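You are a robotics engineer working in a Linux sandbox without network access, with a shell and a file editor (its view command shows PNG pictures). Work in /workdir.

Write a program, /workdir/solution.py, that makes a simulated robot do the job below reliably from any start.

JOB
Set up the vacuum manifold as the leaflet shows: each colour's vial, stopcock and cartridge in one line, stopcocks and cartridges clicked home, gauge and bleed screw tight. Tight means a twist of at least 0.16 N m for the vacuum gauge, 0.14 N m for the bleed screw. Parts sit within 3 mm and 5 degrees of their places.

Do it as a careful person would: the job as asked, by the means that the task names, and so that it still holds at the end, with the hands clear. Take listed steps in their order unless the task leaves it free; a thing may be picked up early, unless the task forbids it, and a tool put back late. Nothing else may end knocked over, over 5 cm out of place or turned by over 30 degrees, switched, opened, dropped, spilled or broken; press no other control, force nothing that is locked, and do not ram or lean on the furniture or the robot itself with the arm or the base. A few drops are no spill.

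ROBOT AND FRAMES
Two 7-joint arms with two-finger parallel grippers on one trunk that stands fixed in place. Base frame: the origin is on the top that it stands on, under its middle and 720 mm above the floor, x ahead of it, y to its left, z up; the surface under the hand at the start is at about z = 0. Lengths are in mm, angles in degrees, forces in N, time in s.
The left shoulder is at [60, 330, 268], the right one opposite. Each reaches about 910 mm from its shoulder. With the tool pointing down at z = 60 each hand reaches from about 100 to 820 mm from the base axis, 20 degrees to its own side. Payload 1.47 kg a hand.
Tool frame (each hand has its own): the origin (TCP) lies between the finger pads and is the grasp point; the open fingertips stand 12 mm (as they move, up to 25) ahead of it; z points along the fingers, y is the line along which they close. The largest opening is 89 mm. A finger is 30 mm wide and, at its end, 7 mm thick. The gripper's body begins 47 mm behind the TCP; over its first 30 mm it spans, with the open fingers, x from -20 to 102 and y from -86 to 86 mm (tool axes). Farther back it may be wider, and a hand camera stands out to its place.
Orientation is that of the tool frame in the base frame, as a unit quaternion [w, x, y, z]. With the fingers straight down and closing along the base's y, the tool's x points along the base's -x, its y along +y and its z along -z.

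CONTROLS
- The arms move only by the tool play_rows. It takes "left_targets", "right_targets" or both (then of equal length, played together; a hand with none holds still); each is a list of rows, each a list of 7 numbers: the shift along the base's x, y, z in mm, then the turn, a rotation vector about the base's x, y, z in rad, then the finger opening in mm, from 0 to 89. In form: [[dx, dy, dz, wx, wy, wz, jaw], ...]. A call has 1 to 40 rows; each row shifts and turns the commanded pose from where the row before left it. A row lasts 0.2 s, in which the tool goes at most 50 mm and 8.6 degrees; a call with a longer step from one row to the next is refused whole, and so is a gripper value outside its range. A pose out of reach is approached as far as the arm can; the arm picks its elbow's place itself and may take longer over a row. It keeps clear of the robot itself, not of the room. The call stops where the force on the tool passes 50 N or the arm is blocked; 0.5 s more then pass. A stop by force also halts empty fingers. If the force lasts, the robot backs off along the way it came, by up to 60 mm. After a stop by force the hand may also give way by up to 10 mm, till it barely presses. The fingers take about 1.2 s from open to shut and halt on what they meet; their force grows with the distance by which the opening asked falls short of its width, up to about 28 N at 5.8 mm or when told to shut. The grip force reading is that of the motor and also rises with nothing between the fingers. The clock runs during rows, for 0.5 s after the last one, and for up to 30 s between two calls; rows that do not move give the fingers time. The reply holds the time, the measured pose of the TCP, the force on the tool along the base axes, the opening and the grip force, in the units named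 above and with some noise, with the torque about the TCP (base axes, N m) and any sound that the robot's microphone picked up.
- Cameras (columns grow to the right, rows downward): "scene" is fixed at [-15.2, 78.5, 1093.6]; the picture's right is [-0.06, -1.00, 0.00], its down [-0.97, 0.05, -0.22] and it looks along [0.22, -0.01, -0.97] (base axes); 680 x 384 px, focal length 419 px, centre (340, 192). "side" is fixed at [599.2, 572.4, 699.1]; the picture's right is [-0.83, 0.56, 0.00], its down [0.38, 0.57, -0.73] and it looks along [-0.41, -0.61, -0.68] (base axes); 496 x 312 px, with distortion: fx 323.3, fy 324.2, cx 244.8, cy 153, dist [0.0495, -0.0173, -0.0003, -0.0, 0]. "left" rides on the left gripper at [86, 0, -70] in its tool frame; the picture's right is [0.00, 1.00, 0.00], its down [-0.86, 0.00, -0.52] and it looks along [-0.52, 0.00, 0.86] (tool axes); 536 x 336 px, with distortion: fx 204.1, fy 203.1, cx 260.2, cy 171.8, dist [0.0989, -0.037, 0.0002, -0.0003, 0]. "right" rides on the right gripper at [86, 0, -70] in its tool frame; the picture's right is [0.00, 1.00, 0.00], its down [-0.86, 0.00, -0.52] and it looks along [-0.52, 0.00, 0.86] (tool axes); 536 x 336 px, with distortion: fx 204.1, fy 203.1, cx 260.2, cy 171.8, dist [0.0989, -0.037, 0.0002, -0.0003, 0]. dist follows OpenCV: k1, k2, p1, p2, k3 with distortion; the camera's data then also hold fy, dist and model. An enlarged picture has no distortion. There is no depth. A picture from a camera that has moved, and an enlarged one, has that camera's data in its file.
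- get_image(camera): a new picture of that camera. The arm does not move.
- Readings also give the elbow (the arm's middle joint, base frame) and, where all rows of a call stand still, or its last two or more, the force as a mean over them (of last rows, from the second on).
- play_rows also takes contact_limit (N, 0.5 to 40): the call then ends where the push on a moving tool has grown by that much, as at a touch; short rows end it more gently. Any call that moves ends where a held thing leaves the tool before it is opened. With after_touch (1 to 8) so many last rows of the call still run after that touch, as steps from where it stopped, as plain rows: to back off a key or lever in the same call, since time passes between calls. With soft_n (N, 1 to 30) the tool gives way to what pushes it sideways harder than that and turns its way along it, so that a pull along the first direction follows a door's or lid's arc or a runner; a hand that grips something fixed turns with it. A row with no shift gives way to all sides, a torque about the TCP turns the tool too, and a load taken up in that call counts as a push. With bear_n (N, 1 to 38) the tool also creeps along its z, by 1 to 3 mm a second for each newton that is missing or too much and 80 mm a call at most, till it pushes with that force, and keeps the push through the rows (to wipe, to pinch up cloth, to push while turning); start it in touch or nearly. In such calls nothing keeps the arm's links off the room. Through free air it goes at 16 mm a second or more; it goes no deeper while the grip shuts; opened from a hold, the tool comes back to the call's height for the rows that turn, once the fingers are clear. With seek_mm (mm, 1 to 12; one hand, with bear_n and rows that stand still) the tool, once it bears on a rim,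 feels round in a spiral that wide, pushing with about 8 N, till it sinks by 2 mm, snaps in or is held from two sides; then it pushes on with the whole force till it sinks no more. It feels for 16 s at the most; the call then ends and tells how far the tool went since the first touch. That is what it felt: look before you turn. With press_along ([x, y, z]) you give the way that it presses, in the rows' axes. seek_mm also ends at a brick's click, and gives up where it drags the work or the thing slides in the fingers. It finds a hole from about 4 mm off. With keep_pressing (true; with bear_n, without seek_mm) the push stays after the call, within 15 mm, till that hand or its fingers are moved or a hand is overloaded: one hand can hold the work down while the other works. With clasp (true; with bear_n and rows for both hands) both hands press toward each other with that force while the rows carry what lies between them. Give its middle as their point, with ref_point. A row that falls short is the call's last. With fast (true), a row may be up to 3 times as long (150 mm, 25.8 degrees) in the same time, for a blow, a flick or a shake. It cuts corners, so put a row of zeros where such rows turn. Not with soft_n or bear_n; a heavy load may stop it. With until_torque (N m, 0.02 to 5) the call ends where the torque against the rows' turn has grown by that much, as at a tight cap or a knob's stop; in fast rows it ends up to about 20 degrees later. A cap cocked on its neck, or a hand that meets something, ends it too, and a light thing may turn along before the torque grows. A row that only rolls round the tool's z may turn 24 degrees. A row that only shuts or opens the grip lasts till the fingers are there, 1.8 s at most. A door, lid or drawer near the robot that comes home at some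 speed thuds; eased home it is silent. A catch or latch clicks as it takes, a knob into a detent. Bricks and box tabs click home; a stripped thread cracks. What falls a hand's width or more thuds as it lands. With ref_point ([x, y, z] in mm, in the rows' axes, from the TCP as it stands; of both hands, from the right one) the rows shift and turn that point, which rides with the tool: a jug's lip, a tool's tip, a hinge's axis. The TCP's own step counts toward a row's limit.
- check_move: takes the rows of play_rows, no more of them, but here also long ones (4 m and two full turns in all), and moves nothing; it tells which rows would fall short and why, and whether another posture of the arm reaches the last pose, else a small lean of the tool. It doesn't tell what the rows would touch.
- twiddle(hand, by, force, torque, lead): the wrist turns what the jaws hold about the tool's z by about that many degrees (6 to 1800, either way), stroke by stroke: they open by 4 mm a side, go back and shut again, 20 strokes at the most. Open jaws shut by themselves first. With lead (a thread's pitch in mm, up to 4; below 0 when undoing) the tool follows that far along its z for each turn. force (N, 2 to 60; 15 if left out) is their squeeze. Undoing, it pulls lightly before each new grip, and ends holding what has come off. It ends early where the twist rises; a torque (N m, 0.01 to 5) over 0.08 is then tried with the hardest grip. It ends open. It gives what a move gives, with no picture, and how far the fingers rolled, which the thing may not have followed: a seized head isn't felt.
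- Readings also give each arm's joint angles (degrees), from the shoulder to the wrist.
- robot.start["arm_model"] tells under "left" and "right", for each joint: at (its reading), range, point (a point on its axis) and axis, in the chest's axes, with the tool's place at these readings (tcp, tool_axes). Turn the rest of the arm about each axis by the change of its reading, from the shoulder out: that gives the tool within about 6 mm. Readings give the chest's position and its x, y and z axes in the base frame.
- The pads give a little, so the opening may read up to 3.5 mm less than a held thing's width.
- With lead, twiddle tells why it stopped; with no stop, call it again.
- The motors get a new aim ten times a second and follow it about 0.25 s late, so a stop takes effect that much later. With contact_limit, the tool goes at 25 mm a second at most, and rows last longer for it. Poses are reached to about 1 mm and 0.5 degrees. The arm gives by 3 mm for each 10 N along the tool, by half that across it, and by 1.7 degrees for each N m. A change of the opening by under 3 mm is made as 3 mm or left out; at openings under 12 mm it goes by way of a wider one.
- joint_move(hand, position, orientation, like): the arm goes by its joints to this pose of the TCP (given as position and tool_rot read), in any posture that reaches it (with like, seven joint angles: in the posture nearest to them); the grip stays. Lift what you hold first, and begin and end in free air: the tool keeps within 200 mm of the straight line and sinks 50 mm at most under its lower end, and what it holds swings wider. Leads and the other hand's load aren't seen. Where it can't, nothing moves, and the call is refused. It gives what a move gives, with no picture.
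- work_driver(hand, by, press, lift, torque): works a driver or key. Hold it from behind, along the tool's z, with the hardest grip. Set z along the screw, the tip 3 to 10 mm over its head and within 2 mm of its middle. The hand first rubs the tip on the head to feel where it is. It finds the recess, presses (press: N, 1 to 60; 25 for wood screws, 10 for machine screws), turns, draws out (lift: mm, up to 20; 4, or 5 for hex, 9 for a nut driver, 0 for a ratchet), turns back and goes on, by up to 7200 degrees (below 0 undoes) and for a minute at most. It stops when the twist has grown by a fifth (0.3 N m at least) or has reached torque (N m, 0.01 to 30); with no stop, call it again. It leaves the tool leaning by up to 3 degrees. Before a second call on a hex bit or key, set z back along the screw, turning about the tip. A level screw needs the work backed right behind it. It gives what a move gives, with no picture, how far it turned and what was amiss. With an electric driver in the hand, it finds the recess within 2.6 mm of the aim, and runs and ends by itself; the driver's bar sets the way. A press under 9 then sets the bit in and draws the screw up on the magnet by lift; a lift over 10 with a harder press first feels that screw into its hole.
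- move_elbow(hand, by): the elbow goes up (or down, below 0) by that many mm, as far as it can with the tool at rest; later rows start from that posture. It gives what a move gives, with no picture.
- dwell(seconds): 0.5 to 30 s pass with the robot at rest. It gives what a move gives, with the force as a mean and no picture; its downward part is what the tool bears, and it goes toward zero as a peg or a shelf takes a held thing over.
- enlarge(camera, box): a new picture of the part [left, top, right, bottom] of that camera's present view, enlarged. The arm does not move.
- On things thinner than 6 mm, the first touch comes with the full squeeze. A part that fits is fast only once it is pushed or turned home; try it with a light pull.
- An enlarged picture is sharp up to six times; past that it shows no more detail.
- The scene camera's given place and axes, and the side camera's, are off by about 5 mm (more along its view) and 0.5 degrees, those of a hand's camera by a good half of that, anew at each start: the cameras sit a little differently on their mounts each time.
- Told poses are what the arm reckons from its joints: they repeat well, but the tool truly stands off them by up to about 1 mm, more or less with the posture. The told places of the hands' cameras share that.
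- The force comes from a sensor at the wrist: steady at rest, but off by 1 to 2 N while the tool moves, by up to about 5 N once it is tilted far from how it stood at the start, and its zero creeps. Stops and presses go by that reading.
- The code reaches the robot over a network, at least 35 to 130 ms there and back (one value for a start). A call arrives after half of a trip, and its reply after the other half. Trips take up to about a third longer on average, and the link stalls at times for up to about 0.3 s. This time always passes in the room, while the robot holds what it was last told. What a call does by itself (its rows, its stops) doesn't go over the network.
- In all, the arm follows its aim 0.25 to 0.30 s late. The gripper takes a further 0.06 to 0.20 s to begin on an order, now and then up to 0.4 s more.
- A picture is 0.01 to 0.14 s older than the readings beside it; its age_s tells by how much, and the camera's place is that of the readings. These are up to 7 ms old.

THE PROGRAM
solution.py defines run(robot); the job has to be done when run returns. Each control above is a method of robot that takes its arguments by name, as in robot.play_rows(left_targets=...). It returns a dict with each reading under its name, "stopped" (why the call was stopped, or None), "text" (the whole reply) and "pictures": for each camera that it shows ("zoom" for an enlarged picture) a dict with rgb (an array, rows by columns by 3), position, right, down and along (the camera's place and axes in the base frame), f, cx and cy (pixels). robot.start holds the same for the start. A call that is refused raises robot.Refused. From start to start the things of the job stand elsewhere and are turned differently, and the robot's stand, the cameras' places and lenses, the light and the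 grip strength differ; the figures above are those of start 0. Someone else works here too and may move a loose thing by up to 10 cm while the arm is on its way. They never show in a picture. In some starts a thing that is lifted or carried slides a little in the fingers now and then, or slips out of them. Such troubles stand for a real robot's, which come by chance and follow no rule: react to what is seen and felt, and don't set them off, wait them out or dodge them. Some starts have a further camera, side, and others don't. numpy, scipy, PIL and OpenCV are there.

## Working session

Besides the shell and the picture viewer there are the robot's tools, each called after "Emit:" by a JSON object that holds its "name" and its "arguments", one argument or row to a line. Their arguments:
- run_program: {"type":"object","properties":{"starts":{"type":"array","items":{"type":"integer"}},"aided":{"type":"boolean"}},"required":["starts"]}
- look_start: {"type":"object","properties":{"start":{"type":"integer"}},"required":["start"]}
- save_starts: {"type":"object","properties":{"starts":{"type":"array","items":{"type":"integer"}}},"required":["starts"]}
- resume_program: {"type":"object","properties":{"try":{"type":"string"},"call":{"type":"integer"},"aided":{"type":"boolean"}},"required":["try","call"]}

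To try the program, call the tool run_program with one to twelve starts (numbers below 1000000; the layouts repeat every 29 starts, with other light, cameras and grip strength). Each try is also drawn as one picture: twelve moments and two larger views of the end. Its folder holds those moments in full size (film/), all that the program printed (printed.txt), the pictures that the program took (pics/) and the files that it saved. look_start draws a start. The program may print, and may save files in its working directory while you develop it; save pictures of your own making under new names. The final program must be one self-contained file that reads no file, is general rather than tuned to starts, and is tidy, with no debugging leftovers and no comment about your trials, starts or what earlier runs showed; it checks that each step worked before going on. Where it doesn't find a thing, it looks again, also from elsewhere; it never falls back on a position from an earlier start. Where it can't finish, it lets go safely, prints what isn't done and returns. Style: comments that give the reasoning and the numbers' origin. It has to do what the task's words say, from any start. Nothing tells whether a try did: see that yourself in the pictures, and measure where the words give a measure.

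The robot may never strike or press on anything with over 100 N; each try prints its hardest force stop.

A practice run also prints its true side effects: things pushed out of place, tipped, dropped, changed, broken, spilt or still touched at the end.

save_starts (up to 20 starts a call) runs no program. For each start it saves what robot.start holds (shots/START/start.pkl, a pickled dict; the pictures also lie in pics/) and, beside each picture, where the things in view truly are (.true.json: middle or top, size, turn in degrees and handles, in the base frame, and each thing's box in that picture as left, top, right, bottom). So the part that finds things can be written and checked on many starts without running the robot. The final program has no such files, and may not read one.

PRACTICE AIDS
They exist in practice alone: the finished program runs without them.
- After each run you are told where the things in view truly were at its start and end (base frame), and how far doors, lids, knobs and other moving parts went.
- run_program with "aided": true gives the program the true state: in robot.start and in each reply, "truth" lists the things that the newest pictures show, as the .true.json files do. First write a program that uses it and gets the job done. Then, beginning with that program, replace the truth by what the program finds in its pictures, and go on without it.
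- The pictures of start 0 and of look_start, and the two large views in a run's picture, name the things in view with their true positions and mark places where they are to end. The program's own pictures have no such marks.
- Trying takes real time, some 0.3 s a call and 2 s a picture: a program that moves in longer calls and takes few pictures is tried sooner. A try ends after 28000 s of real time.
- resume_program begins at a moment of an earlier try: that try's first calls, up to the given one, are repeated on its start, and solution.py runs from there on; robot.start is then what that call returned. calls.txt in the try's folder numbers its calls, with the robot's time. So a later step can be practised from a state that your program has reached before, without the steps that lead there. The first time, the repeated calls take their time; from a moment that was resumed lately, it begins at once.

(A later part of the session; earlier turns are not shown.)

```bash
cd /workdir; head -c 29000 dev/src/07_job*
```

```text
# ---------------------------------------------------------------------------------------------
# The job
# ---------------------------------------------------------------------------------------------

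LIGHT_PUSH = 5      # well over the force sensor's error
FIRM_PUSH = 22      # the push fits click home at 10 to 15 N
PITCH = 0.9         # about that of both threads, which take three to six turns


def caught(part, width, gap):
    """Whether the fingers have stopped on the part. The pads give by up to 3.5 mm, and they may
    miss a stopcock's lever and close on its 13 mm body."""
    return (13 if part.kind == "stopcock" else width) - 4 < gap < width + 2


def centred(part, grip, gap):
    """The grip with the part's stem where the shut pads leave it: midway, but for a lever."""
    offset = -np.sign(grip[1, 0]) * max(gap - 13, 0) / 2 * (part.kind == "stopcock")
    return shifted(grip, (offset - place(grip, part.stem + part.length * Z)[1]) * Y)


class Job:
    def __init__(self, robot):
        room, readings = Room(), dict(robot.start)
        self.arms = left, right = [Arm(robot, name, room, readings) for name in ("left", "right")]
        left.other, right.other = right, left
        self.room, self.scout = room, Scout(room, self.arms)
        self.planner = Planner(self.scout)
        self.attempt = None     # the part, arm and tool pose now being tried
        self.slack = set()      # the screws that have been set in but aren't yet tight
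        self.misses = 0         # how often the present grip has let its part down

    def holder(self, part):
        return next((arm for arm in self.arms if arm.load is part), None)

    def undone(self, parts):
        return [p for p in parts if p not in self.scout.home or p in self.slack]

    # -- single stages

    def pick(self, part, aside=False):
        scout = self.scout
        before = part.pose
        side = 0 if before is None else before[1, 3]
        scout.examine(part, min(self.arms, key=lambda arm: -arm.side * side))
        offset = (part.pose - scout.seat(part, 0))[:3, 3]
        if part in self.slack and norm(offset[:2]) < 4 and abs(offset[2]) < part.mouth:
            return scout.home.add(part)     # it is in its port after all, and would take the lid along
        self.planner.known.clear()
        plan = self.planner.picking(part, aside)
        if plan is None:
            return self.make_room(part, aside)
        note('PICK', part.name, plan.arm.name, plan.use, 'cost', plan.cost, 'tool', plan.way[0], 'w', plan.width, plan.opening, 'grip', plan.grip, error(part, part.pose))  # DEV
        arm, pose = plan.arm, part.pose
        self.attempt = part, arm, plan.way[0]
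        arm.set_fingers(plan.opening)
        arm.approach(plan)
        # A last look, with this arm's own error in it, also shows if the part was moved meanwhile.
        round_ = abs(pose[2, 2]) > 0.95 and len(part.spins) > 1
        seen = scout.track(part, [arm.camera.look(part.middle, 2 * part.shape.radius + 60)],
                           (5, 5, 0.05, 0.05, 0.05, 0.05 if round_ else 8), 0.4)
        tool = part.pose @ inverse(plan.grip)
        # Where something spoils the view from here, it must do that the part has twice been found there.
        stayed = before is not None and norm(before[:3, 3] - pose[:3, 3]) < 2 and self.planner.distrust(*self.attempt)
        if norm(tool[:3, 3] - plan.way[0][:3, 3]) > 3.5 or not (seen or stayed):
            raise Setback(f"the {part.name} isn't where it was")
        arm.glide(tool @ frame(-55 * Z))
        short = arm.feel(tool)
        if short > 3:
            raise Setback(f"the fingers met something on their way to the {part.name}")
        arm.set_fingers(0)
        # A part that was met askew may turn square to the pads.
        if not (caught(part, plan.width, arm.gap) or (plan.use == "lay aside" and arm.gap > 9)):
            arm.set_fingers(plan.opening)
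            raise Setback(f"the fingers didn't get the {part.name} right")
        arm.load, arm.grip, part.pose = part, inverse(arm.pose) @ part.pose, None
        arm.grip[1, 3] = plan.grip[1, 3]
        if plan.use != "lay aside":
            arm.grip = centred(part, arm.grip, arm.gap)
        self.misses = 2 * (plan.use == "lay aside")
        arm.withdraw()

    def make_room(self, part, aside):
        """No grip fits: lay the nearest loose neighbour aside."""
        near = [p for p in self.scout.loose() if p is not part and p.pose is not None
                and p.distance(part.middle) < part.shape.radius + 50]
        if aside or not near:
            raise Setback(f"the fingers have no room at the {part.name}")
        self.pick(min(near, key=lambda p: p.distance(part.middle)), aside=True)

    def lay_aside(self, arm):
        part, plan = arm.load, self.planner.staging(arm)
        if plan is None:
            raise Setback(f"there is no room to lay the {part.name} down")
        note('ASIDE', part.name, arm.name, plan.way[0])  # DEV
        self.attempt = part, arm, plan.way[0]
        arm.approach(plan)
        unloaded = arm.read("ft_force")
        arm.feel(shifted(plan.way[0], -4 * Z), 3)
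        arm.ease(unloaded)
        self.let_go(arm, arm.pose @ arm.grip)

    def let_go(self, arm, pose, margin=ROOMY):
        arm.load.pose, arm.load = pose, None
        arm.set_fingers(arm.gap + 2 * margin)
        arm.withdraw()

    def pass_over(self, giver, plan):
        scout, part, taker, held = self.scout, giver.load, giver.other, plan.held
        note('PASS', part.name, giver.name, plan.tool, 'cost', plan.cost, 'grip', held.grip)  # DEV
        self.attempt = part, giver, plan.tool
        taker.set_fingers(held.width + 2 * ROOMY)
        giver.travel(plan.postures[0])
        taker.travel(plan.postures[1])
        start, views = taker.pose, [scout.look_at_load(giver, giver)]
        try:
            for ahead in (25, 0):
                views.insert(0, scout.look_at_load(taker, giver))
                if scout.fit_grip(giver, views) is None:
                    raise Setback(f"the {part.name} isn't seen in the hand")
                goal = giver.pose @ giver.grip @ inverse(held.grip)
                # If the part sits deeper in the giver's fingers than was meant, take less of it.
                for back in range(part.head - 4):
                    points = place(goal @ frame(-back * Z), taker.outline())
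                    if hand_shape(giver.gap)[0].distance(place(inverse(giver.pose), points)).min() > 1.8:
                        break
                if held.depth - back < 5 or not taker.reaches(goal @ frame(-(back + ahead) * Z)):
                    raise Setback(f"the other hand can't get at the {part.name}")
                taker.glide(goal @ frame(-(back + 25) * Z))
            if taker.feel(goal @ frame(-back * Z)) > 2.5:
                raise Setback(f"the hands met before the {part.name} was reached")
            grip = inverse(taker.pose) @ giver.pose @ giver.grip
            taker.set_fingers(0)
            if not caught(part, held.width, taker.gap):
                raise Setback(f"the other hand didn't get the {part.name} right")
        except Setback:
            taker.set_fingers(held.width + 2 * ROOMY)
            taker.glide(start)
            raise
        # The pads set the part square to them.
        grip = frame(grip[:3, 3], axes_along(grip[:3, 2] * (1, 0, 1), grip[:3, 0]))
        taker.load, taker.grip, giver.load, self.misses = part, centred(part, grip, taker.gap), None, 0
        giver.set_fingers(giver.gap + 2 * ROOMY)
        giver.glide(giver.pose @ frame(-80 * Z))
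        giver.park()

    def set_in(self, arm, plan):
        scout, part = self.scout, arm.load
        note('SET', part.name, arm.name, plan.way[0], 'cost', plan.cost)  # DEV
        self.attempt = part, arm, plan.way[0]
        arm.approach(plan)
        if part is scout.lid:       # held over the tank, it would hide the rings
            arm.glide(shifted(arm.pose, 10 * Z - 70 * scout.tank.pose[:3, 1]))
        scout.follow(arm, place(scout.seat(part, 0), part.mouth * Z if part is not scout.lid else -45 * Z))
        scout.check_grip(arm)
        seat = scout.seat(part, plan.spin)
        tool = seat @ inverse(arm.grip)
        if angle(tool[:3, 2], plan.way[0][:3, 2]) > 5 or norm(tool[:3, 3] - plan.way[0][:3, 3]) > 12:
            note('SLID', part.name)  # DEV
            return      # it has slid in the fingers; the next stage plans for the grip as it is now

        def tip():
            return (arm.pose @ arm.grip)[:3, 3] - seat[:3, 3]

        arm.glide(shifted(tool, plan.way[1][:3, 3] - plan.way[0][:3, 3]))
        arm.call("dwell", seconds=0.5)
        unloaded = arm.read("ft_force")
        if arm.feel(shifted(tool, (part.mouth + 4) * Z)) > 3:
            raise Setback(f"something is in the way of the {part.name}")
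        arm.nudge(-tip() * (1, 1, 0))
        heard = arm.press(LIGHT_PUSH, unloaded, soft_n=2)
        note('  light', part.kind, tip())  # DEV

        def entered():
            # A screw sinks so little that its height leaves doubt; but the thread takes hold of it.
            return arm.pull_back(unloaded) if part.kind in TORQUES else tip()[2] < min(part.mouth - 3, 4)

        done = entered()
        if not done:        # it may be on the hole's rim
            heard += arm.press(9, unloaded, seek_mm=4)
            note('  seek', part.kind, tip())  # DEV
            done = entered()
        if part.kind == "stopcock" and "snap" not in heard:
            arm.ease(unloaded)
            self.aim_lever(arm, seat)
        if part.kind in ("stopcock", "cartridge"):
            for _ in range(2):
                if "snap" not in heard and tip()[2] < part.mouth:
                    heard += arm.press(FIRM_PUSH, unloaded, soft_n=2)
                    note('  firm', part.kind, tip())  # DEV
            done = "snap" in heard
        if done and part.kind in TORQUES:
            arm.press(LIGHT_PUSH, unloaded, soft_n=2)
            self.slack.add(part)
        arm.ease(unloaded)
        if not done:
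            raise Setback(f"the {part.name} didn't go in")
        if part.kind == "vial":
            self.stand_up(arm)
        scout.home.add(part)
        self.let_go(arm, seat, plan.margin)
        if part.kind in ("vial", "lid"):
            self.confirm(arm, part)
        else: arm.camera.look(part.middle, 150); note('HOME', part.name, error(part, seat))  # DEV

    def aim_lever(self, arm, seat):
        """A stopcock clicks home at any turn, and it may have turned while it found its port."""
        for _ in range(3):
            self.scout.fit_grip(arm, [self.scout.look_at_load(arm, arm)])
            lever = seat[:3, :3].T @ (arm.pose @ arm.grip)[:3, 0]
            off = np.degrees(np.arctan2(lever[1], lever[0]))
            note('  lever', off)  # DEV
            if abs(off) < 1.5:
                return
            arm.glide(*turned_copies(arm.pose, Z, [-off], arm.grip[:3, 3]))

    def stand_up(self, arm):
        """Only its ring holds a vial, so it stays at whatever slant it is let go."""
        for _ in range(2):
            score, pose = self.scout.fit_in_ring(arm.load, [self.scout.look_at_load(arm, arm)])
            if score < IN_RING or angle(pose[:3, 2], Z) < 2.5:
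                return
            arm.grip = inverse(arm.pose) @ pose
            upright = frame(self.scout.seat(arm.load, 0)[:3, 3] + Z / 2, axes_along(Z, pose[:3, 0]))
            note('STAND UP', arm.load.name)  # DEV
            arm.glide(upright @ inverse(arm.grip))

    def tighten(self, part):
        """Turn a screw in by a good three turns at most, from a fresh grip that is deep and central."""
        scout, held = self.scout, top_hold(part, 90, part.head)
        plans = [(self.planner.seating(arm, part, held.grip, held.width), arm) for arm in self.arms]
        plans = [(plan.cost + norm(arm.pose[:3, 3] - part.middle) / 500, plan, arm) for plan, arm in plans if plan]
        if not plans:
            raise Setback(f"neither hand can get at the {part.name}")
        _, plan, arm = min(plans, key=lambda p: p[0])
        note('TIGHTEN', part.name, arm.name, plan.way[0], 'cost', plan.cost)  # DEV
        self.attempt = part, arm, plan.way[0]
        arm.set_fingers(held.width + 2 * ROOMY)
        arm.approach(plan)
        scout.follow(arm, part.middle)
        tool = scout.seat(part, plan.spin) @ inverse(held.grip)
        arm.glide(shifted(tool, plan.way[1][:3, 3] - plan.way[0][:3, 3]))
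        if arm.feel(tool) > 3:
            raise Setback(f"the fingers met something on their way to the {part.name}")
        arm.set_fingers(0)
        if not caught(part, held.width, arm.gap):
            arm.set_fingers(held.width + 2 * ROOMY)
            scout.home.remove(part)
            raise Setback(f"the {part.name} isn't in its port")
        reply = arm.call("twiddle", hand=arm.name, by=1200, force=15, torque=TORQUES[part.kind], lead=PITCH)
        arm.opening = arm.gap
        if "rose to the torque" in reply["text"]:
            self.slack.remove(part)
        arm.withdraw()

    def confirm(self, arm, part):
        """See that a vial or the lid sits right; the other parts click, or come tight."""
        scout, seat = self.scout, part.pose
        view = arm.camera.look(part.middle, 2 * part.shape.radius + 60)
        if part.kind == "vial":
            score, part.pose = scout.fit_in_ring(part, [view])
            right = score > IN_RING and angle(part.pose[:3, 2], Z) < 3.5
        else:
            right = scout.track(part, [view], (3, 3, 0.05, 0.05, 0.05, 1), 0.35) and norm((part.pose - seat)[:3, 3]) < 3
        note('CONFIRM', part.name, right)  # DEV
        if not right:
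            scout.home.remove(part)
            raise Setback(f"the {part.name} doesn't sit right")
        part.pose = seat

    # -- the whole

    def advance(self, part):
        """Bring the part one stage nearer to its place."""
        planner = self.planner
        planner.known.clear()
        arm = next((arm for arm in self.arms if arm.load), None)
        if arm is None:
            return self.tighten(part) if part in self.scout.home else self.pick(part)
        if arm.load is part and self.misses < 2:
            seating = planner.seating(arm, part, arm.grip, arm.gap)
            if seating:
                return self.set_in(arm, seating)
            meeting = angle(arm.grip[:3, 2], -Z) > 55 and planner.meeting(arm, part, arm.grip, arm.gap)
            if meeting:
                return self.pass_over(arm, meeting)
        self.lay_aside(arm)

    def recover(self):
        """After a setback: see whether the load is still there, and get into free air."""
        if self.attempt:
            self.planner.failures.append(self.attempt)
        self.misses += 1
        for arm in self.arms:
            if arm.load:
                arm.set_fingers(0)
                if arm.gap < 5:     # it has slipped out: start to look for it under the hand
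                    note('DROPPED', arm.load.name, arm.pose)  # DEV
                    arm.load.pose, arm.load = levelled(arm.pose @ arm.grip, 0), None
                    arm.call("dwell", seconds=2)
            try:
                arm.withdraw()
            except Setback as setback:
                print(setback)

    def do_step(self, parts):
        """Set these parts in, those with most room first; says whether all are home."""
        scout, stages = self.scout, dict.fromkeys(parts, 0)

        def crowding(part):
            return 0 if part.pose is None else -self.room.distance(part.middle[None], (part, *scout.holders), 150)[0]

        while True:
            # A part takes three stages, or five if it is laid aside first. The rest is for setbacks.
            waiting = [p for p in self.undone(parts) if stages[p] < 24]
            if not waiting:
                return not self.undone(parts)
            part = min(waiting, key=lambda p: (not self.holder(p), stages[p] // 6, p not in self.slack, crowding(p)))
            stages[part] += 1
            self.attempt = None
            try:
                self.advance(part)
            except Setback as setback:
                print(setback)
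                note('SETBACK', setback)  # DEV
                stages[part] += 1
                self.recover()

    def clear_away(self):
        for arm in self.arms:
            try:
                if arm.load:
                    self.planner.known.clear()
                    self.lay_aside(arm)
                arm.withdraw()
                arm.park()
            except Setback as setback:
                print(setback)

    def look_around(self):
        for _ in range(3):
            try:
                return self.scout.survey()
            except Setback as setback:
                print(setback)
                self.recover()
        return False

    def work(self):
        scout = self.scout
        if self.look_around():
            for kinds in (("vial",), ("lid",), ("gauge", "bleed"), ("stopcock",), ("cartridge",)):
                if not self.do_step([p for p in scout.parts + [scout.lid] if p.kind in kinds]):
                    break
        self.clear_away()
        missing = [p.name for p in self.undone(scout.parts + [scout.lid])]
        print("Not done: " + ", ".join(missing) if missing else "The manifold is set up.")


def run(robot):
    Job(robot).work()
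```

```bash
cd /workdir; cat dev/src/01_base.py dev/src/02_shapes.py; sed -n 245,265p dev/src/05_scout.py
```

```text
"""Set up the vacuum manifold in the leaflet's order: vials, lid, gauge and bleed screw,
stopcocks, cartridges.

Each thing is a small model of boxes and cylinders. The same models are fitted to the edges in
the hand cameras' pictures and keep the hands clear of the room. A part that stands is taken from
above and set in at once; one that lies is taken across its side and passed to the other hand,
which holds it from its top. Lengths are in mm, angles in degrees, forces in N.
"""
import contextlib
import heapq
import itertools
from types import SimpleNamespace

import cv2
import numpy as np
from scipy.spatial.transform import Rotation

X, Y, Z = np.eye(3)


class Setback(Exception):
    """A step did not work out; the part is looked for and tried anew."""


class NoWay(Setback):
    """An arm can't get to where it should."""


# ---------------------------------------------------------------------------------------------
# Poses, as 4 x 4 matrices, and a search
# ---------------------------------------------------------------------------------------------

def norm(v):
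    return np.linalg.norm(v, axis=-1)


def unit(v):
    v = np.asarray(v, float)
    return v / np.maximum(norm(v), 1e-9)[..., None]


def turn(axis, degrees):
    return Rotation.from_rotvec(unit(axis) * np.radians(degrees)).as_matrix()


def angle(a, b):
    return np.degrees(np.arccos(np.clip(np.sum(unit(a) * unit(b), -1), -1, 1)))


def frame(origin=(0, 0, 0), axes=np.eye(3)):
    pose = np.eye(4)
    pose[:3, :3], pose[:3, 3] = axes, origin
    return pose


def inverse(pose):
    return frame(-pose[:3, :3].T @ pose[:3, 3], pose[:3, :3].T)


def place(pose, points):
    return np.asarray(points, float) @ pose[:3, :3].T + pose[:3, 3]


def shifted(pose, step):
    return frame(pose[:3, 3] + step, pose[:3, :3])


def axes_along(z, x=(0.8, 0.6, 0.01)):
    """Axes with this z and with their x as near to the given one as can be."""
    y = unit(np.cross(z, x))
    return np.stack([np.cross(y, unit(z)), y, unit(z)], 1)


def pointing_down(yaw, lean=0):
    """Tool axes. At yaw 0 the camera is on the robot's side; a lean lifts the camera's side."""
    return turn(Z, yaw) @ np.diag([-1.0, 1, -1]) @ turn(Y, lean)


def levelled(pose, height):
    """The pose stood upright at this height, with its heading kept."""
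    return frame([*pose[:2, 3], height], axes_along(Z, pose[:3, 0]))



def cheapest(options, patience=150000):
    """The best of many options, of which only the promising ones are worked out; or None.

    Each option is a generator that yields its costs one by one, the quickly known first; a cost
    below 0 counts as none. It ends by returning its plan, a list of finer options, or nothing if
    it proves impossible.
    """
    order = itertools.count()
    queue = [(0, next(order), option) for option in options]
    while queue and next(order) < patience:
        cost, rank, option = heapq.heappop(queue)
        try:
            heapq.heappush(queue, (cost + max(next(option), 0), rank, option))
        except StopIteration as end:
            if isinstance(end.value, SimpleNamespace):
                end.value.cost = cost
                return end.value
            for finer in end.value or ():
                heapq.heappush(queue, (cost, next(order), finer))
    return None

# ---------------------------------------------------------------------------------------------
# Shapes
# ---------------------------------------------------------------------------------------------

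COLOURS = ("red", "yellow", "green", "blue")
LOOKS = COLOURS + ("white", "dark", "any")      # how a solid stands out from what is behind it

# Which stretch of a rim shows as an edge: where it bounds the solid's outline, where it faces
# the camera (a painted band's end), or wherever it is in sight (a face unlike its sides).
OUTLINE, NEAR, WHOLE = range(3)


class Solid:
    """A box, or a cylinder along z, in its thing's frame."""

    def __init__(self, x, y, z, look=None, rims=(OUTLINE, OUTLINE), round_=False, clear=False):
        low, high = np.array([x, y, z], float).T
        self.middle, self.half = (low + high) / 2, (high - low) / 2
        self.look, self.rims, self.round, self.clear = look, rims, round_, clear

    def distance(self, points):
        """Signed distance from the surface, below 0 inside."""
        q = np.abs(points - self.middle)
        if self.round:
            q = np.stack([np.hypot(q[..., 0], q[..., 1]), q[..., 2]], -1) - self.half[1:]
        else:
            q = q - self.half
        return norm(np.maximum(q, 0)) + np.minimum(q.max(-1), 0)

    def crossing(self, points, rays):
        """Where each line enters and leaves; 0.3 mm is shaved off so that own edges miss."""
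        p, half = points - self.middle, np.maximum(self.half - 0.3, 1e-3)
        rays = np.where(np.abs(rays) < 1e-6, 1e-6, rays)
        ends = (-half - p) / rays, (half - p) / rays
        enter, leave = np.minimum(*ends).max(-1), np.maximum(*ends).min(-1)
        if self.round:
            a = (rays[:, :2] ** 2).sum(1)
            b = (p[:, :2] * rays[:, :2]).sum(1) / a
            chord = np.sqrt(np.maximum(b * b - ((p[:, :2] ** 2).sum(1) - half[0] ** 2) / a, 0))
            enter, leave = np.maximum(enter, -b - chord), np.minimum(leave, -b + chord)
        return enter, leave

    def surface(self, spacing):
        counts = np.ceil(2 * self.half / spacing).astype(int) + 1
        grid = np.array(list(itertools.product(*[np.linspace(-1, 1, n) for n in counts])))
        grid = grid[np.abs(grid).max(1) > 0.999]
        if self.round:
            grid[:, :2] = unit(grid[:, :2]) * np.abs(grid[:, :2]).max(1, keepdims=True)
        return self.middle + grid * self.half

    def edges(self):
        """Edge samples: point, tangent, the two faces' normals, the outward way, the rule."""
        def spread(half):
            count = int(np.clip(half / 2, 1, 10))
            return (np.arange(count) + 0.5) / count * 2 * half - half

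        def around(count):
            return [turn(Z, 360 * k / count)[:, 0] for k in range(count)]

        if self.round:
            radius, half = self.half[1:]
            walls = [(r * radius, r) for r in around(int(np.clip(2 * radius, 6, 30)))]
            posts = [(r * radius, turn(Z, -7.5) @ r, turn(Z, 7.5) @ r) for r in around(24)]
        else:
            half, sides = self.half[2], [X, Y, -X, -Y]
            walls = [(n * self.half + t * s, n) for n, t in zip(sides, sides[1:] + sides)
                     for s in spread(abs(t @ self.half))]
            posts = [((a + b) * self.half, a, b) for a, b in zip(sides, sides[1:] + sides)]
        for end, rule in zip((-Z, Z), self.rims):
            for point, normal in walls if rule is not None else ():
                out = {OUTLINE: normal + end, NEAR: end, WHOLE: normal}[rule]
                yield self.middle + point + end * half, np.cross(Z, normal), normal, end, out, rule
        for point, a, b in posts if half > 1.5 else ():
            for s in spread(half):
                yield self.middle + point + s * Z, Z, a, b, a + b, OUTLINE


def cylinder(radius, z, look=None, rims=(OUTLINE, OUTLINE), at=(0, 0), clear=False):
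    x, y = ((c - radius, c + radius) for c in at)
    return Solid(x, y, z, look, rims, True, clear)


class Shape:
    """Solids that move as one."""

    def __init__(self, *solids):
        self.solids = solids
        corners = np.array([s.middle + k * s.half for s in solids for k in (-1, 1)])
        self.middle = (corners.min(0) + corners.max(0)) / 2
        self.radius = norm(corners.max(0) - self.middle)
        rows = [(*e, LOOKS.index(s.look)) for s in solids if s.look for e in s.edges()]
        self.edges = [np.array(column) for column in zip(*rows)]

    def distance(self, points):
        return np.min([s.distance(points) for s in self.solids], 0)

    def surface(self, spacing):
        return np.concatenate([s.surface(spacing) for s in self.solids])

    def hides(self, points, rays, looks):
        """No edge shows behind a solid, nor in front of one of its own colour."""
        hidden = np.zeros(len(points), bool)
        for solid in self.solids:
            if not solid.clear:
                enter, leave = solid.crossing(points, rays)
                alike = solid.look in COLOURS and looks == LOOKS.index(solid.look)
                hidden |= (enter < leave) & ((leave > 0) | alike)
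        return hidden


class Thing:
    def __init__(self, name, shape, pose=None):
        self.name, self.shape, self.pose = name, shape, pose

    @property
    def middle(self):
        return place(self.pose, self.shape.middle)

    def distance(self, points):
        return self.shape.distance(place(inverse(self.pose), points))


# All sizes below were measured in pictures. The tank and the lid share one frame: x runs from the
# gauge's end to the bleed screw's, y toward the handle, and the places lie in one line 6 mm off
# the middle, 42 mm apart.
LINE = {name: np.array([42.0 * k - 105, -6, 0])
        for k, name in enumerate(("gauge",) + COLOURS + ("bleed",))}
RING_HEIGHT = 41
LID_HEIGHT = 86         # the tank is 92 high and the lid's skirt sinks 6 into it
PORT_HEIGHT = 25        # over the lid's underside

TANK = Shape(
    *[Solid((-122, 122), y, (0, 92), clear=True) for y in ((-38, -35), (35, 38))],
    *[Solid(x, (-38, 38), (0, 92), clear=True) for x in ((-122, -119), (119, 122))],
    Solid((-92, 92), (-29, 17), (0, RING_HEIGHT)),
    *[cylinder(16, (RING_HEIGHT,) * 2, c, (None, WHOLE), LINE[c][:2]) for c in COLOURS])
LID = Shape(
    Solid((-118, 118), (-34, 34), (0, 6)),
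    Solid((-125, 125), (-41, 41), (6, 14), "white", (None, OUTLINE)),
    Solid((-19, 19), (26, 36), (14, 38)),
    cylinder(8.8, (16, PORT_HEIGHT), "yellow", at=LINE["gauge"][:2]),
    cylinder(7.4, (16, PORT_HEIGHT), "dark", at=LINE["bleed"][:2]),
    *[cylinder(7.2, (15, PORT_HEIGHT - 1), c, at=LINE[c][:2]) for c in COLOURS])
FITTINGS_HOLDER = Shape(
    Solid((-95, 95), (-85, 85), (0, 16), "dark"),
    *[cylinder(r, (16, 16), "dark", (None, WHOLE), (x, y)) for x, y, r in
      [(-40, -62, 5.4), (40, -62, 3.8)] + [(x, y, 2.6) for x in (-69, -23, 23, 69) for y in (0, 55)]])
VIAL_HOLDER = Shape(Solid((-95, 95), (-20, 20), (0, 25), "dark"))
LEVER = Shape(cylinder(6.5, (7, 28)), Solid((9.5, 11.7), (-1.8, 1.8), (8.6, 24.2), "white"))      # a stopcock's
# A leaflet's frame lies in its face, with x along the foot and y up the slope.
LEAFLET = Shape(Solid((-210, 210), (0, 298), (0, 0), "white", (None, WHOLE)),
                Solid((-215, 215), (0, 303), (-130, 0), clear=True))
LEAFLET_SLOPE = 63


class Part(Thing):
    """A part that is set in. Its frame starts at its lower tip, with z up its axis.

    length: from tip to top.
    spot:   how far up the axis the patch lies by which it is noticed in a picture.
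    rests:  the ways it can rest: its axes, and the tip's height (below 0 where it is in a hole).
    grips:  the stretches of the axis that are fit to be held, each with its width.
    head:   how far the fingers reach over its top when they set it in.
    seat:   the tip's height over the bench when it is home.
    mouth:  how far above that the tip meets its hole.
    spins:  the turns about its axis, in the tank's frame, that the leaflet allows.
    """

    def __init__(self, kind, colour=None):
        self.kind, self.colour = kind, colour
        self.line = LINE.get(colour or kind, np.zeros(3))
        self.stem = np.zeros(3)         # a point on the line along which it is held
        self.spins = range(0, 360, 15)
        self.leads = []                 # where else it may be, if it isn't at its pose
        upright, upside_down = np.eye(3), turn(X, 180)
        if kind == "vial":
            shape = Shape(cylinder(7.8, (0, 20), clear=True),
                          cylinder(7.9, (20, 43), "any", (None, None), clear=True),
                          cylinder(8.3, (43.2, 69.2), colour, (NEAR, NEAR)),
                          cylinder(7.9, (72, 74), "any", (None, WHOLE), clear=True))
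            self.length, self.spot, self.head = 74, 59, 17
            self.rests = [(upright, 5), (turn(X, 90), 8)]
            self.grips = [(5, 74, 16)]
            self.seat, self.mouth = 8, 33
        elif kind == "stopcock":
            shape = Shape(cylinder(2, (0.4, 7), colour, (OUTLINE, None)),
                          cylinder(6.5, (7, 28), colour),
                          Solid((6.5, 9), (-2.5, 2.5), (11, 17)),
                          LEVER.solids[1])
            self.length, self.spot, self.head = 28, 16.5, 10
            # It rolls until the lever meets the bench, 20 degrees below the level.
            self.rests = [(turn(X, 90) @ turn(Z, roll), 6.5) for roll in (-20, 200)] + [(upright, -7)]
            self.grips = [(7, 28, 18)]
            self.seat, self.mouth = 104, 7
            self.spins = [-90]          # the lever, along x, faces away from the lid's handle
        elif kind == "cartridge":
            shape = Shape(cylinder(1.8, (0.4, 7), "white", (OUTLINE, None)),
                          cylinder(5, (7, 12)),
                          cylinder(7.75, (12, 35), "white", (None, None)),
                          cylinder(8.1, (35.2, 66.5), colour, (NEAR, NEAR)),
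                          cylinder(7.75, (67, 70.5)),
                          cylinder(10.5, (70.5, 73), "white"))
            self.length, self.spot, self.head = 73, 51, 15
            self.rests = [(turn(X, 87.3), 7.2), (upside_down, 73), (upright, -8)]
            self.grips = [(13, 70, 16), (70.5, 73, 21)]
            self.seat, self.mouth = 125, 7
        elif kind == "gauge":
            shape = Shape(cylinder(4.5, (0, 9), "yellow", (OUTLINE, None)),
                          cylinder(8.7, (8.4, 17), "yellow", (OUTLINE, None)),
                          cylinder(19.9, (17.5, 36), "dark"),
                          cylinder(18.3, (36, 36.4), "white", (None, WHOLE)))
            self.length, self.spot, self.head = 37, 32, 13
            self.rests = [(upright, 0), (turn(X, 90), 20), (upside_down, 37), (upright, -8)]
            self.grips = [(9, 16, 18), (19, 36, 40)]
            self.seat, self.mouth = 103.5, 7.5
        elif kind == "bleed":
            shape = Shape(cylinder(3.2, (0.4, 10), "any", (OUTLINE, None)),
                          cylinder(7.7, (9.4, 17), "any", (WHOLE, None)),
                          cylinder(11.8, (16.6, 29.5), "any", (WHOLE, WHOLE)))
            self.length, self.spot, self.head = 30, 26, 11
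            self.rests = [(upright, 0), (turn(X, 90), 12), (turn(X, 63), 3), (upside_down, 30), (upright, -8)]
            self.grips = [(10, 16.5, 16), (17, 30, 24)]
            self.seat, self.mouth = 103.5, 7.5
        else:       # the lid, which is held by its handle
            shape, self.stem = LID, 31 * Y
            self.length, self.spot, self.head = 38, 21, 17
            self.rests = [(upright, 0)]
            self.grips = [(15, 38, 10)]
            self.seat, self.mouth = LID_HEIGHT, 6
            self.spins = [0]
        self.skin = shape.surface(5 if kind == "lid" else 2)
        titles = {"gauge": "vacuum gauge", "bleed": "bleed screw", "lid": "manifold lid"}
        super().__init__(titles.get(kind, f"{colour} {kind}"), shape)
        for merit, score, pose, spot in found:
            others = [self.fit_at(rival, spot, views)[0] for rival in rivals] if merit > sure else []
            note('locate', part.name, merit, pose, 'rivals', np.array(others), error(part, pose))  # DEV
            if merit > sure and score > max(others, default=0):
                return pose
        # A near miss is worth a better look.
        part.leads = [pose for merit, _, pose, _ in found[:1] if 0.4 < merit <= sure] + part.leads
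        if part.kind == "vial":     # its band and its ring make one patch, which misleads the search above
            score, pose = self.fit_in_ring(part, views)
            if score > IN_RING:
                return pose
        return None

    def track(self, thing, views, stray=LEVEL, least=SURE):
        """Correct a pose that is nearly known; says whether the thing is still there."""
        poses = [shifted(thing.pose, step) for step in (0 * X, 5 * X, -5 * X, 5 * Y, -5 * Y)]
        score, pose = fit(views, thing.shape, poses, stray, screens=self.screens())
        note('track', thing.name, score, pose, 'moved', norm(place(pose, thing.shape.middle) - thing.middle), error(thing, pose))  # DEV
        if score > least:
            thing.pose = pose
        return score > least
```

```bash
cd /workdir; cat dev/src/03_vision.py; cat dev/src/09_dev.py; cat dev/lg.sh; cat dev/snap.py; ls; ls -d runs/* tries/* 2>/dev/null | tail -15
```

```text
# ---------------------------------------------------------------------------------------------
# Pictures, and fitting shapes to them
# ---------------------------------------------------------------------------------------------

def feature(rgb, look):
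    """How much each pixel has this look, scaled so that a sure edge steps by about 1 or more."""
    r, g, b = rgb[..., 0], rgb[..., 1], rgb[..., 2]
    if look == "white":
        return np.log(np.minimum(np.minimum(r, g), b) + 12) / 0.12
    if look == "dark":
        return np.log(g + 12) / -0.12
    if look == "any":
        # Bare steel may match the bench in brightness, yet differ from it in tint.
        return (np.log(g + 12) + 1j * np.log((b + 12) / (r + 12))) / 0.05
    excess = {"red": lambda: (r - np.maximum(g, b) - 0.6 * np.abs(g - b)) / (r + 15) / 0.45,
              "yellow": lambda: (np.minimum(r, g) - b) / (np.maximum(r, g) + 15) / 0.5,
              "green": lambda: (g - np.maximum(r, b)) / (g + 15) / 0.35,
              "blue": lambda: (b - np.maximum(r, g)) / (b + 15) / 0.45}[look]()
    return 3 * np.clip(excess, 0, 1)


class View:
    """An enlarged picture, which has no distortion, or several from one spot joined into one."""

    def __init__(self, pictures, camera):
        first = pictures[0]
        self.camera, self.f = camera, first["f"]
        self.hands = camera.arm.bodies() + camera.arm.other.bodies()     # as they stood just then
        self.told = frame(first["position"], Rotation.from_matrix(
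            np.array([first["right"], first["down"], first["along"]]).T).as_matrix())
        # Each picture's corners, in pixels of the first one and from the optical axis.
        spans = [(np.array([(0, 0), p["rgb"].shape[1::-1]]) - (p["cx"], p["cy"])) * self.f / p["f"]
                 for p in pictures]
        self.centre = -np.min(spans, (0, 1))
        self.size = tuple(np.round(np.max(spans, (0, 1)) + self.centre).astype(int))
        self.rgb = np.full((*self.size[::-1], 3), np.median(first["rgb"], (0, 1)), np.float32)
        for picture, span in zip(pictures, spans):
            scale = self.f / picture["f"]
            warp = np.c_[np.eye(2) * scale, span[0] + self.centre + (scale - 1) / 2]
            cv2.warpAffine(picture["rgb"].astype(np.float32), warp, self.size, self.rgb,
                           borderMode=cv2.BORDER_TRANSPARENT)
        self.rgb = cv2.GaussianBlur(self.rgb, (0, 0), 0.7) * camera.balance(self.rgb)

    @property
    def pose(self):
        return self.told @ self.camera.correction

    @property
    def eye(self):
        return self.pose[:3, 3]

    def pixel(self, points):
        p = place(inverse(self.pose), points)
        return self.f * p[..., :2] / np.maximum(p[..., 2:], 1) + self.centre - 0.5

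    def shows(self, points):
        uv = self.pixel(points)
        return ((uv > 2) & (uv < np.array(self.size) - 3)).all(-1)

    def ray(self, pixel):
        return self.pose[:3, :3] @ unit([*(np.asarray(pixel) + 0.5 - self.centre), self.f])

    def at_height(self, ray, height):
        return self.eye + ray * (height - self.eye[2]) / min(ray[2], -1e-3)

    def sample(self, uv):
        uv = uv.astype(np.float32)      # OpenCV takes under 32768 rows at a time
        return np.concatenate([cv2.remap(self.rgb, uv[k:k + 30000], None, cv2.INTER_LINEAR,
                                         borderMode=cv2.BORDER_REPLICATE)
                               for k in range(0, len(uv), 30000)])

    def patches(self, colour):
        """Rays to the patches of a colour that have the size of a part, a port or a ring."""
        mask = (feature(self.rgb, colour) > 1.4).astype(np.uint8)
        _, _, stats, centres = cv2.connectedComponentsWithStats(mask)
        rays = []
        for area, centre in zip(stats[1:, 4], centres[1:]):
            ray = self.ray(centre)
            depth = (self.at_height(ray, 20) - self.eye) @ self.pose[:3, 2]
            if ray[2] < -0.3 and 50 < area * (depth / self.f) ** 2 < 2500:
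                rays.append(ray)
        return rays

    def outlines(self, solid, look, area, cell, yaws=(0,), count=6, sides=None):
        """Level poses at which the solid's upper rim matches edges best, by a matched filter."""
        height = solid.middle[2] + solid.half[2]
        x, y = (np.arange(low, high, cell) for low, high in area)
        ground = np.stack([*np.meshgrid(x, y, indexing="ij"), np.full((len(x), len(y)), height)], -1)
        level = feature(cv2.GaussianBlur(self.sample(self.pixel(ground)), (0, 0), 0.8), look)
        # Slopes as complex numbers; squared, they lose their sign, for rims of no known contrast.
        power = 2 if look == "any" else 1
        slopes = [2 * (np.gradient(c, axis=0) + 1j * np.gradient(c, axis=1))
                  for c in (level.real, level.imag)]
        field = sum(s ** power for s in slopes)
        field = field / (np.abs(field) + 0.5) * self.shows(ground)
        flat = Solid(*[(-h, h) for h in solid.half], rims=(None, WHOLE), round_=solid.round)
        rim = [(e[0], e[2]) for e in flat.edges() if e[5] == WHOLE and (sides is None or sides(e[2]))]
        reach = int(norm(solid.half[:2]) / cell) + 2
        best, heading = np.zeros((2, len(x), len(y)))
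        for yaw in yaws:
            kernel = np.zeros((2 * reach + 1,) * 2, complex)
            for point, normal in rim:
                i, j = np.round((turn(Z, yaw) @ point)[:2] / cell).astype(int) + reach
                kernel[i, j] += complex(*(turn(Z, yaw) @ -normal)[:2]) ** power / len(rim)
            match = sum(cv2.filter2D(np.float32(part(field)), -1, np.float32(part(kernel)),
                                     borderType=cv2.BORDER_CONSTANT) for part in (np.real, np.imag))
            heading[match > best] = yaw
            best = np.maximum(best, match)
        poses = []
        for _ in range(count):
            i, j = np.unravel_index(best.argmax(), best.shape)
            if best[i, j] < 0.2:
                break
            poses.append(frame([x[i], y[j], 0], turn(Z, heading[i, j])))
            best[max(i - reach // 2, 0):i + reach // 2, max(j - reach // 2, 0):j + reach // 2] = 0
        return poses


def find_edges(view, shape, poses, reach, screens=()):
    """Look for the shape's edges within reach of where each pose puts them.

    Gives, for each edge sample in sight: the pose's number, the point, the way across the edge,
    how far that way the picture's edge lies (mm), how sure it is (0 to 1), and the search's step.
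    Last come the pose numbers of the samples that the screens hide or the picture misses.
    """
    points, tangents, face_a, face_b, outward, rules, looks = shape.edges
    axes, origins = poses[:, :3, :3], poses[:, :3, 3]
    eyes = np.einsum("hji,hj->hi", axes, view.eye - origins)
    a, b = (eyes @ n.T > (points * n).sum(1) for n in (face_a, face_b))
    h, i = np.nonzero(np.choose(rules, [a ^ b, a, a | b]))
    rays = unit(eyes[h] - points[i])
    world = np.einsum("nij,nj->ni", axes[h], points[i]) + origins[h]
    colours = np.where(rules[i] == NEAR, -1, looks[i])      # a band's end shows against any background
    bare, seen = ~shape.hides(points[i], rays, colours), view.shows(world)
    for screen in (*screens, *view.hands):
        aside = norm(np.cross(screen.middle - origins[0], unit(view.eye - origins[0])))
        if screen.shape is not shape and aside < screen.shape.radius + 2 * shape.radius:
            local = inverse(screen.pose)
            seen &= ~screen.shape.hides(place(local, world), unit(view.eye - world) @ local[:3, :3].T, colours)
    missed, seen = h[bare & ~seen], bare & seen
    h, i, rays, world = h[seen], i[seen], rays[seen], world[seen]
    if not len(h):
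        return h, world, world, *np.zeros((3, 0)), missed
    across = unit(np.cross(tangents[i], rays))
    across *= np.sign((across * outward[i]).sum(1))[:, None]
    across = np.einsum("nij,nj->ni", axes[h], across)
    uv = view.pixel(world)
    per_mm = view.pixel(world + across) - uv
    step = np.maximum(reach / 4, 1.1 / np.maximum(norm(per_mm), 0.1))
    rgb = view.sample(uv[:, None] + np.arange(-5, 6)[:, None] * (per_mm * step[:, None])[:, None])
    drop = np.zeros((len(h), 9))
    for k in np.unique(looks[i]):
        level = feature(rgb[looks[i] == k], LOOKS[k])
        change = level[:, :-2] - level[:, 2:]
        drop[looks[i] == k] = np.abs(change) if LOOKS[k] == "any" else np.maximum(change, 0)
    # Take the nearest clear peak, so that a strong edge close by doesn't draw a faint one away.
    offsets = np.arange(-4, 5)
    padded = np.pad(drop, ((0, 0), (1, 1)))
    peaks = (drop >= padded[:, :-2]) & (drop >= padded[:, 2:])
    pick = (peaks * np.tanh(drop / 1.5) * (1 - 0.03 * offsets ** 2)).argmax(1)
    left, peak, right = (padded[np.arange(len(h)), pick + k] for k in range(3))
    fine = 0.5 * (right - left) / np.maximum(2 * peak - left - right, 1e-6)
    return h, world, across, (offsets[pick] + fine) * step, np.minimum(peak, 1), step, missed


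FREE = (30, 30, 30, 40, 40, 40)             # how far a fit may stray: mm along, degrees round x, y, z
LEVEL = (30, 30, 0.05, 0.05, 0.05, 40)      # for what rests on the table


def fit(views, shape, poses, stray=FREE, axes=np.eye(3), screens=(), reaches=(5, 5, 3, 2, 1.2)):
    """Move all these poses till the shape's edges lie on the pictures'; gives (score, pose).

    The score is the share of the edges that are met. stray is meant along and round axes.
    """
    poses = np.array(poses, float).reshape(-1, 4, 4)
    both = np.kron(np.eye(2), axes)
    prior = both @ np.diag(np.r_[stray[:3], np.radians(stray[3:])] ** -2.0) @ both.T
    strayed = np.zeros((len(poses), 6))
    for stage, reach in enumerate((*reaches, 1.2)):
        count = len(poses)
        middles = poses[:, :3, :3] @ shape.middle + poses[:, :3, 3]
        h, points, across, offset, sure, step, missed = map(
            np.concatenate, zip(*[find_edges(v, shape, poses, reach, screens) for v in views]))
        met = sure ** 2 / (1 + (offset / np.maximum(step, 0.65)) ** 4)
        # A pose that leaves few edges in sight is marked down, or it would win too easily.
        score = np.bincount(h, met, count) / (
            np.bincount(h, minlength=count) + 0.25 * np.bincount(missed, minlength=count) + 3 * len(views))
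        if stage == len(reaches):
            return score.max(), poses[score.argmax()]
        # Neighbouring samples err alike, so each counts as good to a few steps only.
        weight = sure ** 2 / (1 + (offset / (2 * step)) ** 2) ** 2 / (2 * step) ** 2
        slope = np.c_[across, np.cross(points - middles[h], across)]
        sums = np.zeros((count, 6, 7))
        np.add.at(sums, h, (weight[:, None] * slope)[:, :, None] * np.c_[slope, offset][:, None])
        move = np.linalg.solve(sums[:, :, :6] + prior, sums[:, :, 6:] - prior @ strayed[..., None])[..., 0]
        strayed += move
        poses[:, :3, :3] = Rotation.from_rotvec(move[:, 3:]).as_matrix() @ poses[:, :3, :3]
        poses[:, :3, 3] = middles + move[:, :3] - poses[:, :3, :3] @ shape.middle
        if stage >= 1:      # carry only the better half on
            keep = np.argsort(-score)[:max(4, count // 2)]
            poses, strayed = poses[keep], strayed[keep]

# DEV<
import pickle, time, traceback
LOGFILE = None
def note(*a):
    global LOGFILE
    if LOGFILE is None: LOGFILE = open('log.txt', 'w')
    def f(x):
        if isinstance(x, np.ndarray):
            if x.shape == (4, 4): return '[%s z%s x%s]' % (np.round(x[:3, 3], 1).tolist(), np.round(x[:3, 2], 3).tolist(), np.round(x[:3, 0], 2).tolist())
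            return np.round(x, 2).tolist()
        return round(float(x), 2) if isinstance(x, (float, np.floating)) else x
    print(*[f(x) for x in a], file=LOGFILE, flush=True)
def trace(arm, control, arguments, reply):
    extra = [l for l in reply['text'].split('\n') if not l.startswith(('left_', 'right_', 'chest', 'time', 'truth', 'left joints', 'right joints'))]
    if control == 'check_move':
        if 'short' in reply['text']: note('   .', arm.name, control, extra)
        return
    opts = {k: v for k, v in arguments.items() if not k.endswith('targets') and k not in ('hand', 'position', 'orientation', 'like', 'press_along')}
    if 'like' in arguments: opts['dq'] = round(float(np.abs(arm.read('joint angles') - arguments['like']).max()), 1)
    note('   .', '%.1f' % reply.get('time', 0), '#%d' % NCALL[0], arm.name[0], control[:5], opts or '', arm.read('position'), 'F', arm.read('ft_force'), 'gap', arm.gap, [e[:260] for e in extra] or '')
TRUTH = {}
NPIC = [0]
NCALL = [0]
def keep_truth(reply):
    reply['pictures']['zoom']['index'] = NPIC[0]
    NPIC[0] += 1
    TRUTH.clear(); TRUTH.update({t['name'].replace('collection ', ''): t for t in reply.get('truth') or []})
def error(thing, pose):
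    t = TRUTH.get('manifold tank' if thing.name == 'tank' else thing.name)
    if t is None or pose is None: return 'pic #%d' % NCALL[0]
    return 'pic #%d err %s tilt %.0f/%s yaw %s' % (NCALL[0], np.round(place(pose, thing.shape.middle) - t['centre'], 1).tolist(), angle(pose[:3, 2], Z), t['tilt'], t['yaw'])
JOB = []
SNAPS = [0, None, 0]
def dev_pack(x):
    job = JOB[0]
    if isinstance(x, View): return ('@view', x.camera.arm.name, x.indices, x.world)
    if isinstance(x, Arm): return ('@arm', x.name)
    if isinstance(x, Thing) and x in job.room.things: return ('@thing', job.room.things.index(x))
    if isinstance(x, (list, tuple, set)): return [dev_pack(y) for y in x]
    if isinstance(x, SimpleNamespace): return ('@ns', {k: dev_pack(v) for k, v in vars(x).items()})
    return None if callable(x) else x
def dev_arms():
    job = JOB[0]
    return dict(readings={k: v for k, v in job.arms[0].readings.items() if k.startswith(('left_', 'right_', 'time'))},
                arms=[(dev_pack(a.load), None if a.grip is None else a.grip.copy(), a.opening, a.camera.correction, a.camera.gains) for a in job.arms])
def dev_world():
    job = JOB[0]
    return dict(dev_arms(), poses=[t.pose for t in job.room.things], leads=[list(getattr(t, 'leads', [])) for t in job.room.things],
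                home=dev_pack(job.scout.home), failures=dev_pack(job.planner.failures), truth=dict(TRUTH), call=NCALL[0])
def dev_wrap(cls, name, quiet=False):
    f = getattr(cls, name)
    def g(self, *a, **k):
        if not JOB or (SNAPS[2] and quiet): return f(self, *a, **k)
        if SNAPS[1] is None: SNAPS[1] = open('snaps.pkl', 'wb')
        n = SNAPS[0]; SNAPS[0] += 1
        pickle.dump(dict(cls=cls.__name__, name=name, self=dev_pack(self) if isinstance(self, Arm) else None, args=dev_pack(a), kw={q: dev_pack(v) for q, v in k.items()}, world=dev_world()), SNAPS[1]); SNAPS[1].flush()
        t = time.process_time(); SNAPS[2] += quiet
        if not quiet: note('@%d' % n, name)
        try: return f(self, *a, **k)
        finally:
            SNAPS[2] -= quiet
            if quiet or time.process_time() - t > 3: note('@%d' % n, name, 'took %.1f' % (time.process_time() - t))
    setattr(cls, name, g)
class DevStop(Exception): pass
class DevRobot:
    def __init__(s, r): s.r = r; s.start = r.start; s.Refused = r.Refused
    def __getattr__(s, k):
        def f(**a):
            NCALL[0] += 1
            if NCALL[0] > DEV_CALLS: raise DevStop()
            return getattr(s.r, k)(**a)
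        return f
def dev_install():
    for name in ('locate', 'track', 'fit_grip', 'find_line', 'find_leads', 'calibrate'): dev_wrap(Scout, name)
    for name in ('picking', 'seating', 'meeting', 'staging'): dev_wrap(Planner, name, True)
    init, recover, travel = View.__init__, Job.recover, Arm.travel
    def new_init(self, pictures, camera):
        init(self, pictures, camera); self.indices = [p['index'] for p in pictures]; self.world = dev_arms()
    View.__init__ = new_init
    count = [0]
    def new_recover(self):
        count[0] += 1
        if count[0] > DEV_SETBACKS: raise DevStop()
        recover(self)
    Job.recover = new_recover
    def new_travel(self, goal):
        try: travel(self, goal)
        except NoWay as e:
            n = SNAPS[0]; SNAPS[0] += 1
            if SNAPS[1] is None: SNAPS[1] = open('snaps.pkl', 'wb')
            pickle.dump(dict(cls='Arm', name='travel', self=dev_pack(self), args=[goal], kw={}, world=dev_world()), SNAPS[1]); SNAPS[1].flush()
            note('@%d' % n, 'NOWAY', e); raise
    Arm.travel = new_travel
DEV_SETBACKS = 12
DEV_CALLS = 1300
def run(robot):
    dev_install()
    JOB.append(Job(DevRobot(robot)))
    try: JOB[0].work()
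    except DevStop: print('dev stop')
    except Exception:
        note(traceback.format_exc()); print(traceback.format_exc()[-700:])
    note('CPU', time.process_time())
# DEV>
#!/bin/bash
# lg.sh run pattern before after [nth]
f=/workdir/runs/$1/log.txt; n=$(grep -n -- "$2" $f | sed -n "${5:-1}p" | cut -d: -f1)
sed -n "$((n-$3)),$((n+$4))p" $f | sed 's/; the commanded pose is now the measured one//' | cut -c1-${W:-230}
"""R=Snaps('016_start0'); job,call,args=R.load(k) restores the world at snapshot @k with the CURRENT source."""
import sys,pickle,glob,json,numpy as np,cv2
sys.path.insert(0,'/workdir/dev')
from vt import S,draw,label,mont,geo
from types import SimpleNamespace
def fmt(x):
    if isinstance(x,np.ndarray):
        if x.shape==(4,4): return '[%s z%s x%s]'%(np.round(x[:3,3],1).tolist(),np.round(x[:3,2],3).tolist(),np.round(x[:3,0],2).tolist())
        return np.round(x,2).tolist()
    return round(float(x),2) if isinstance(x,(float,np.floating)) else x
def loud(): S.note=lambda *a: print(*[fmt(x) for x in a])
def quiet(): S.note=lambda *a: None
loud()
class Snaps:
    def __init__(s,d):
        s.dir=glob.glob(f'/workdir/runs/{d}')[0]; s.start=int(s.dir.split('start')[-1]); s.snaps=[]
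        with open(s.dir+'/snaps.pkl','rb') as f:
            while True:
                try: s.snaps.append(pickle.load(f))
                except Exception: break
        s.files=sorted(glob.glob(s.dir+'/pics/*_zoom.png'),key=lambda f:int(f.split('/')[-1].split('_')[0]))
        class R:
            start=pickle.load(open(f'/workdir/shots/{s.start%29}/start.pkl','rb'))
            class Refused(Exception): pass
        s.job=S.Job(R)
    def arms(s,w):
        s.job.arms[0].readings.update(w['readings'])
        for a,(load,grip,opening,corr,gains) in zip(s.job.arms,w['arms']):
            a.load,a.grip,a.opening=s.unpack(load),None if grip is None else grip.copy(),opening
            a.camera.correction=corr
            if gains is not None: a.camera.gains=gains
    def unpack(s,x):
        if isinstance(x,tuple) and x and isinstance(x[0],str):
            if x[0]=='@arm': return s.job.arms[x[1]=='right']
            if x[0]=='@thing': return s.job.room.things[x[1]]
            if x[0]=='@ns': return SimpleNamespace(**{k:s.unpack(v) for k,v in x[1].items()})
            if x[0]=='@view':
                s.arms(x[3]); v=S.View([geo.load(s.files[i]) for i in x[2]],s.job.arms[x[1]=='right'].camera); v.files=[s.files[i] for i in x[2]]; return v
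        if isinstance(x,list): return [s.unpack(y) for y in x]
        return x
    def load(s,k):
        sn=s.snaps[k]; w=sn['world']; job=s.job
        args=s.unpack(sn['args']); kw={q:s.unpack(v) for q,v in sn['kw'].items()}
        s.arms(w)
        for t,p,l in zip(job.room.things,w['poses'],w['leads']):
            t.pose=p
            if hasattr(t,'leads'): t.leads=list(l)
        job.scout.home.clear(); job.scout.home.update(s.unpack(w['home']))
        job.planner.failures[:]=[tuple(f) for f in s.unpack(w['failures'])]; job.planner.known.clear()
        S.TRUTH.clear(); S.TRUTH.update(w['truth']); S.NCALL[0]=w['call']
        owner={'Scout':job.scout,'Planner':job.planner,'Arm':s.unpack(sn['self']),'Job':job}[sn['cls']]
        s.truth=w['truth']; s.name=sn['name']; s.args=args; s.kw=kw
        return getattr(owner,sn['name']),args,kw
    def redo(s,k):
        f,a,kw=s.load(k); return f(*a,**kw)
    def find(s,name): return [k for k,x in enumerate(s.snaps) if x['name']==name]
    def show(s,k,size=300):
        """pictures of a snapshot's fit, after redoing it"""
        f,a,kw=s.load(k); r=f(*a,**kw); sc=s.job.scout
        if s.name=='fit_grip': thing=a[0].load; pose=a[0].pose@a[0].grip
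        else: thing=a[0]; pose=r if isinstance(r,np.ndarray) else thing.pose
        if pose is None: return [label(cv2.resize(np.clip(v.rgb,0,255).astype(np.uint8)[...,::-1],(size,size)),f'{k} none') for v in a[1]]
        return [label(draw(v,thing.shape,pose,size,screens=sc.screens(),span=max(2.6*thing.shape.radius,60) if thing.shape.radius<100 else 250),f'{s.start}@{k} {s.name} {thing.name}') for v in a[1][:4]]
def sheet(ims,cols=5,out='/workdir/view/a.png'):
    while len(ims)%cols: ims.append(np.zeros_like(ims[0]))
    cv2.imwrite(out,np.vstack([np.hstack(ims[i:i+cols]) for i in range(0,len(ims),cols)]))
if __name__=='__main__':
    ims=[]
    for spec in sys.argv[1:]:
        d,ks=spec.split(':'); R=Snaps(d)
        for k in ks.split(','): ims+=R.show(int(k))
    sheet(ims,min(len(ims),4))
dev
pics
runs
shots
solution.py
start0
view
runs/018_start67
runs/019_start59
runs/020_start60
runs/021_start102
runs/021_start104
runs/021_start109
runs/021_start110
runs/021_start111
runs/021_start113
runs/021_start114
runs/021_start115
runs/021_start87
runs/021_start90
runs/021_start92
runs/021_start99
```

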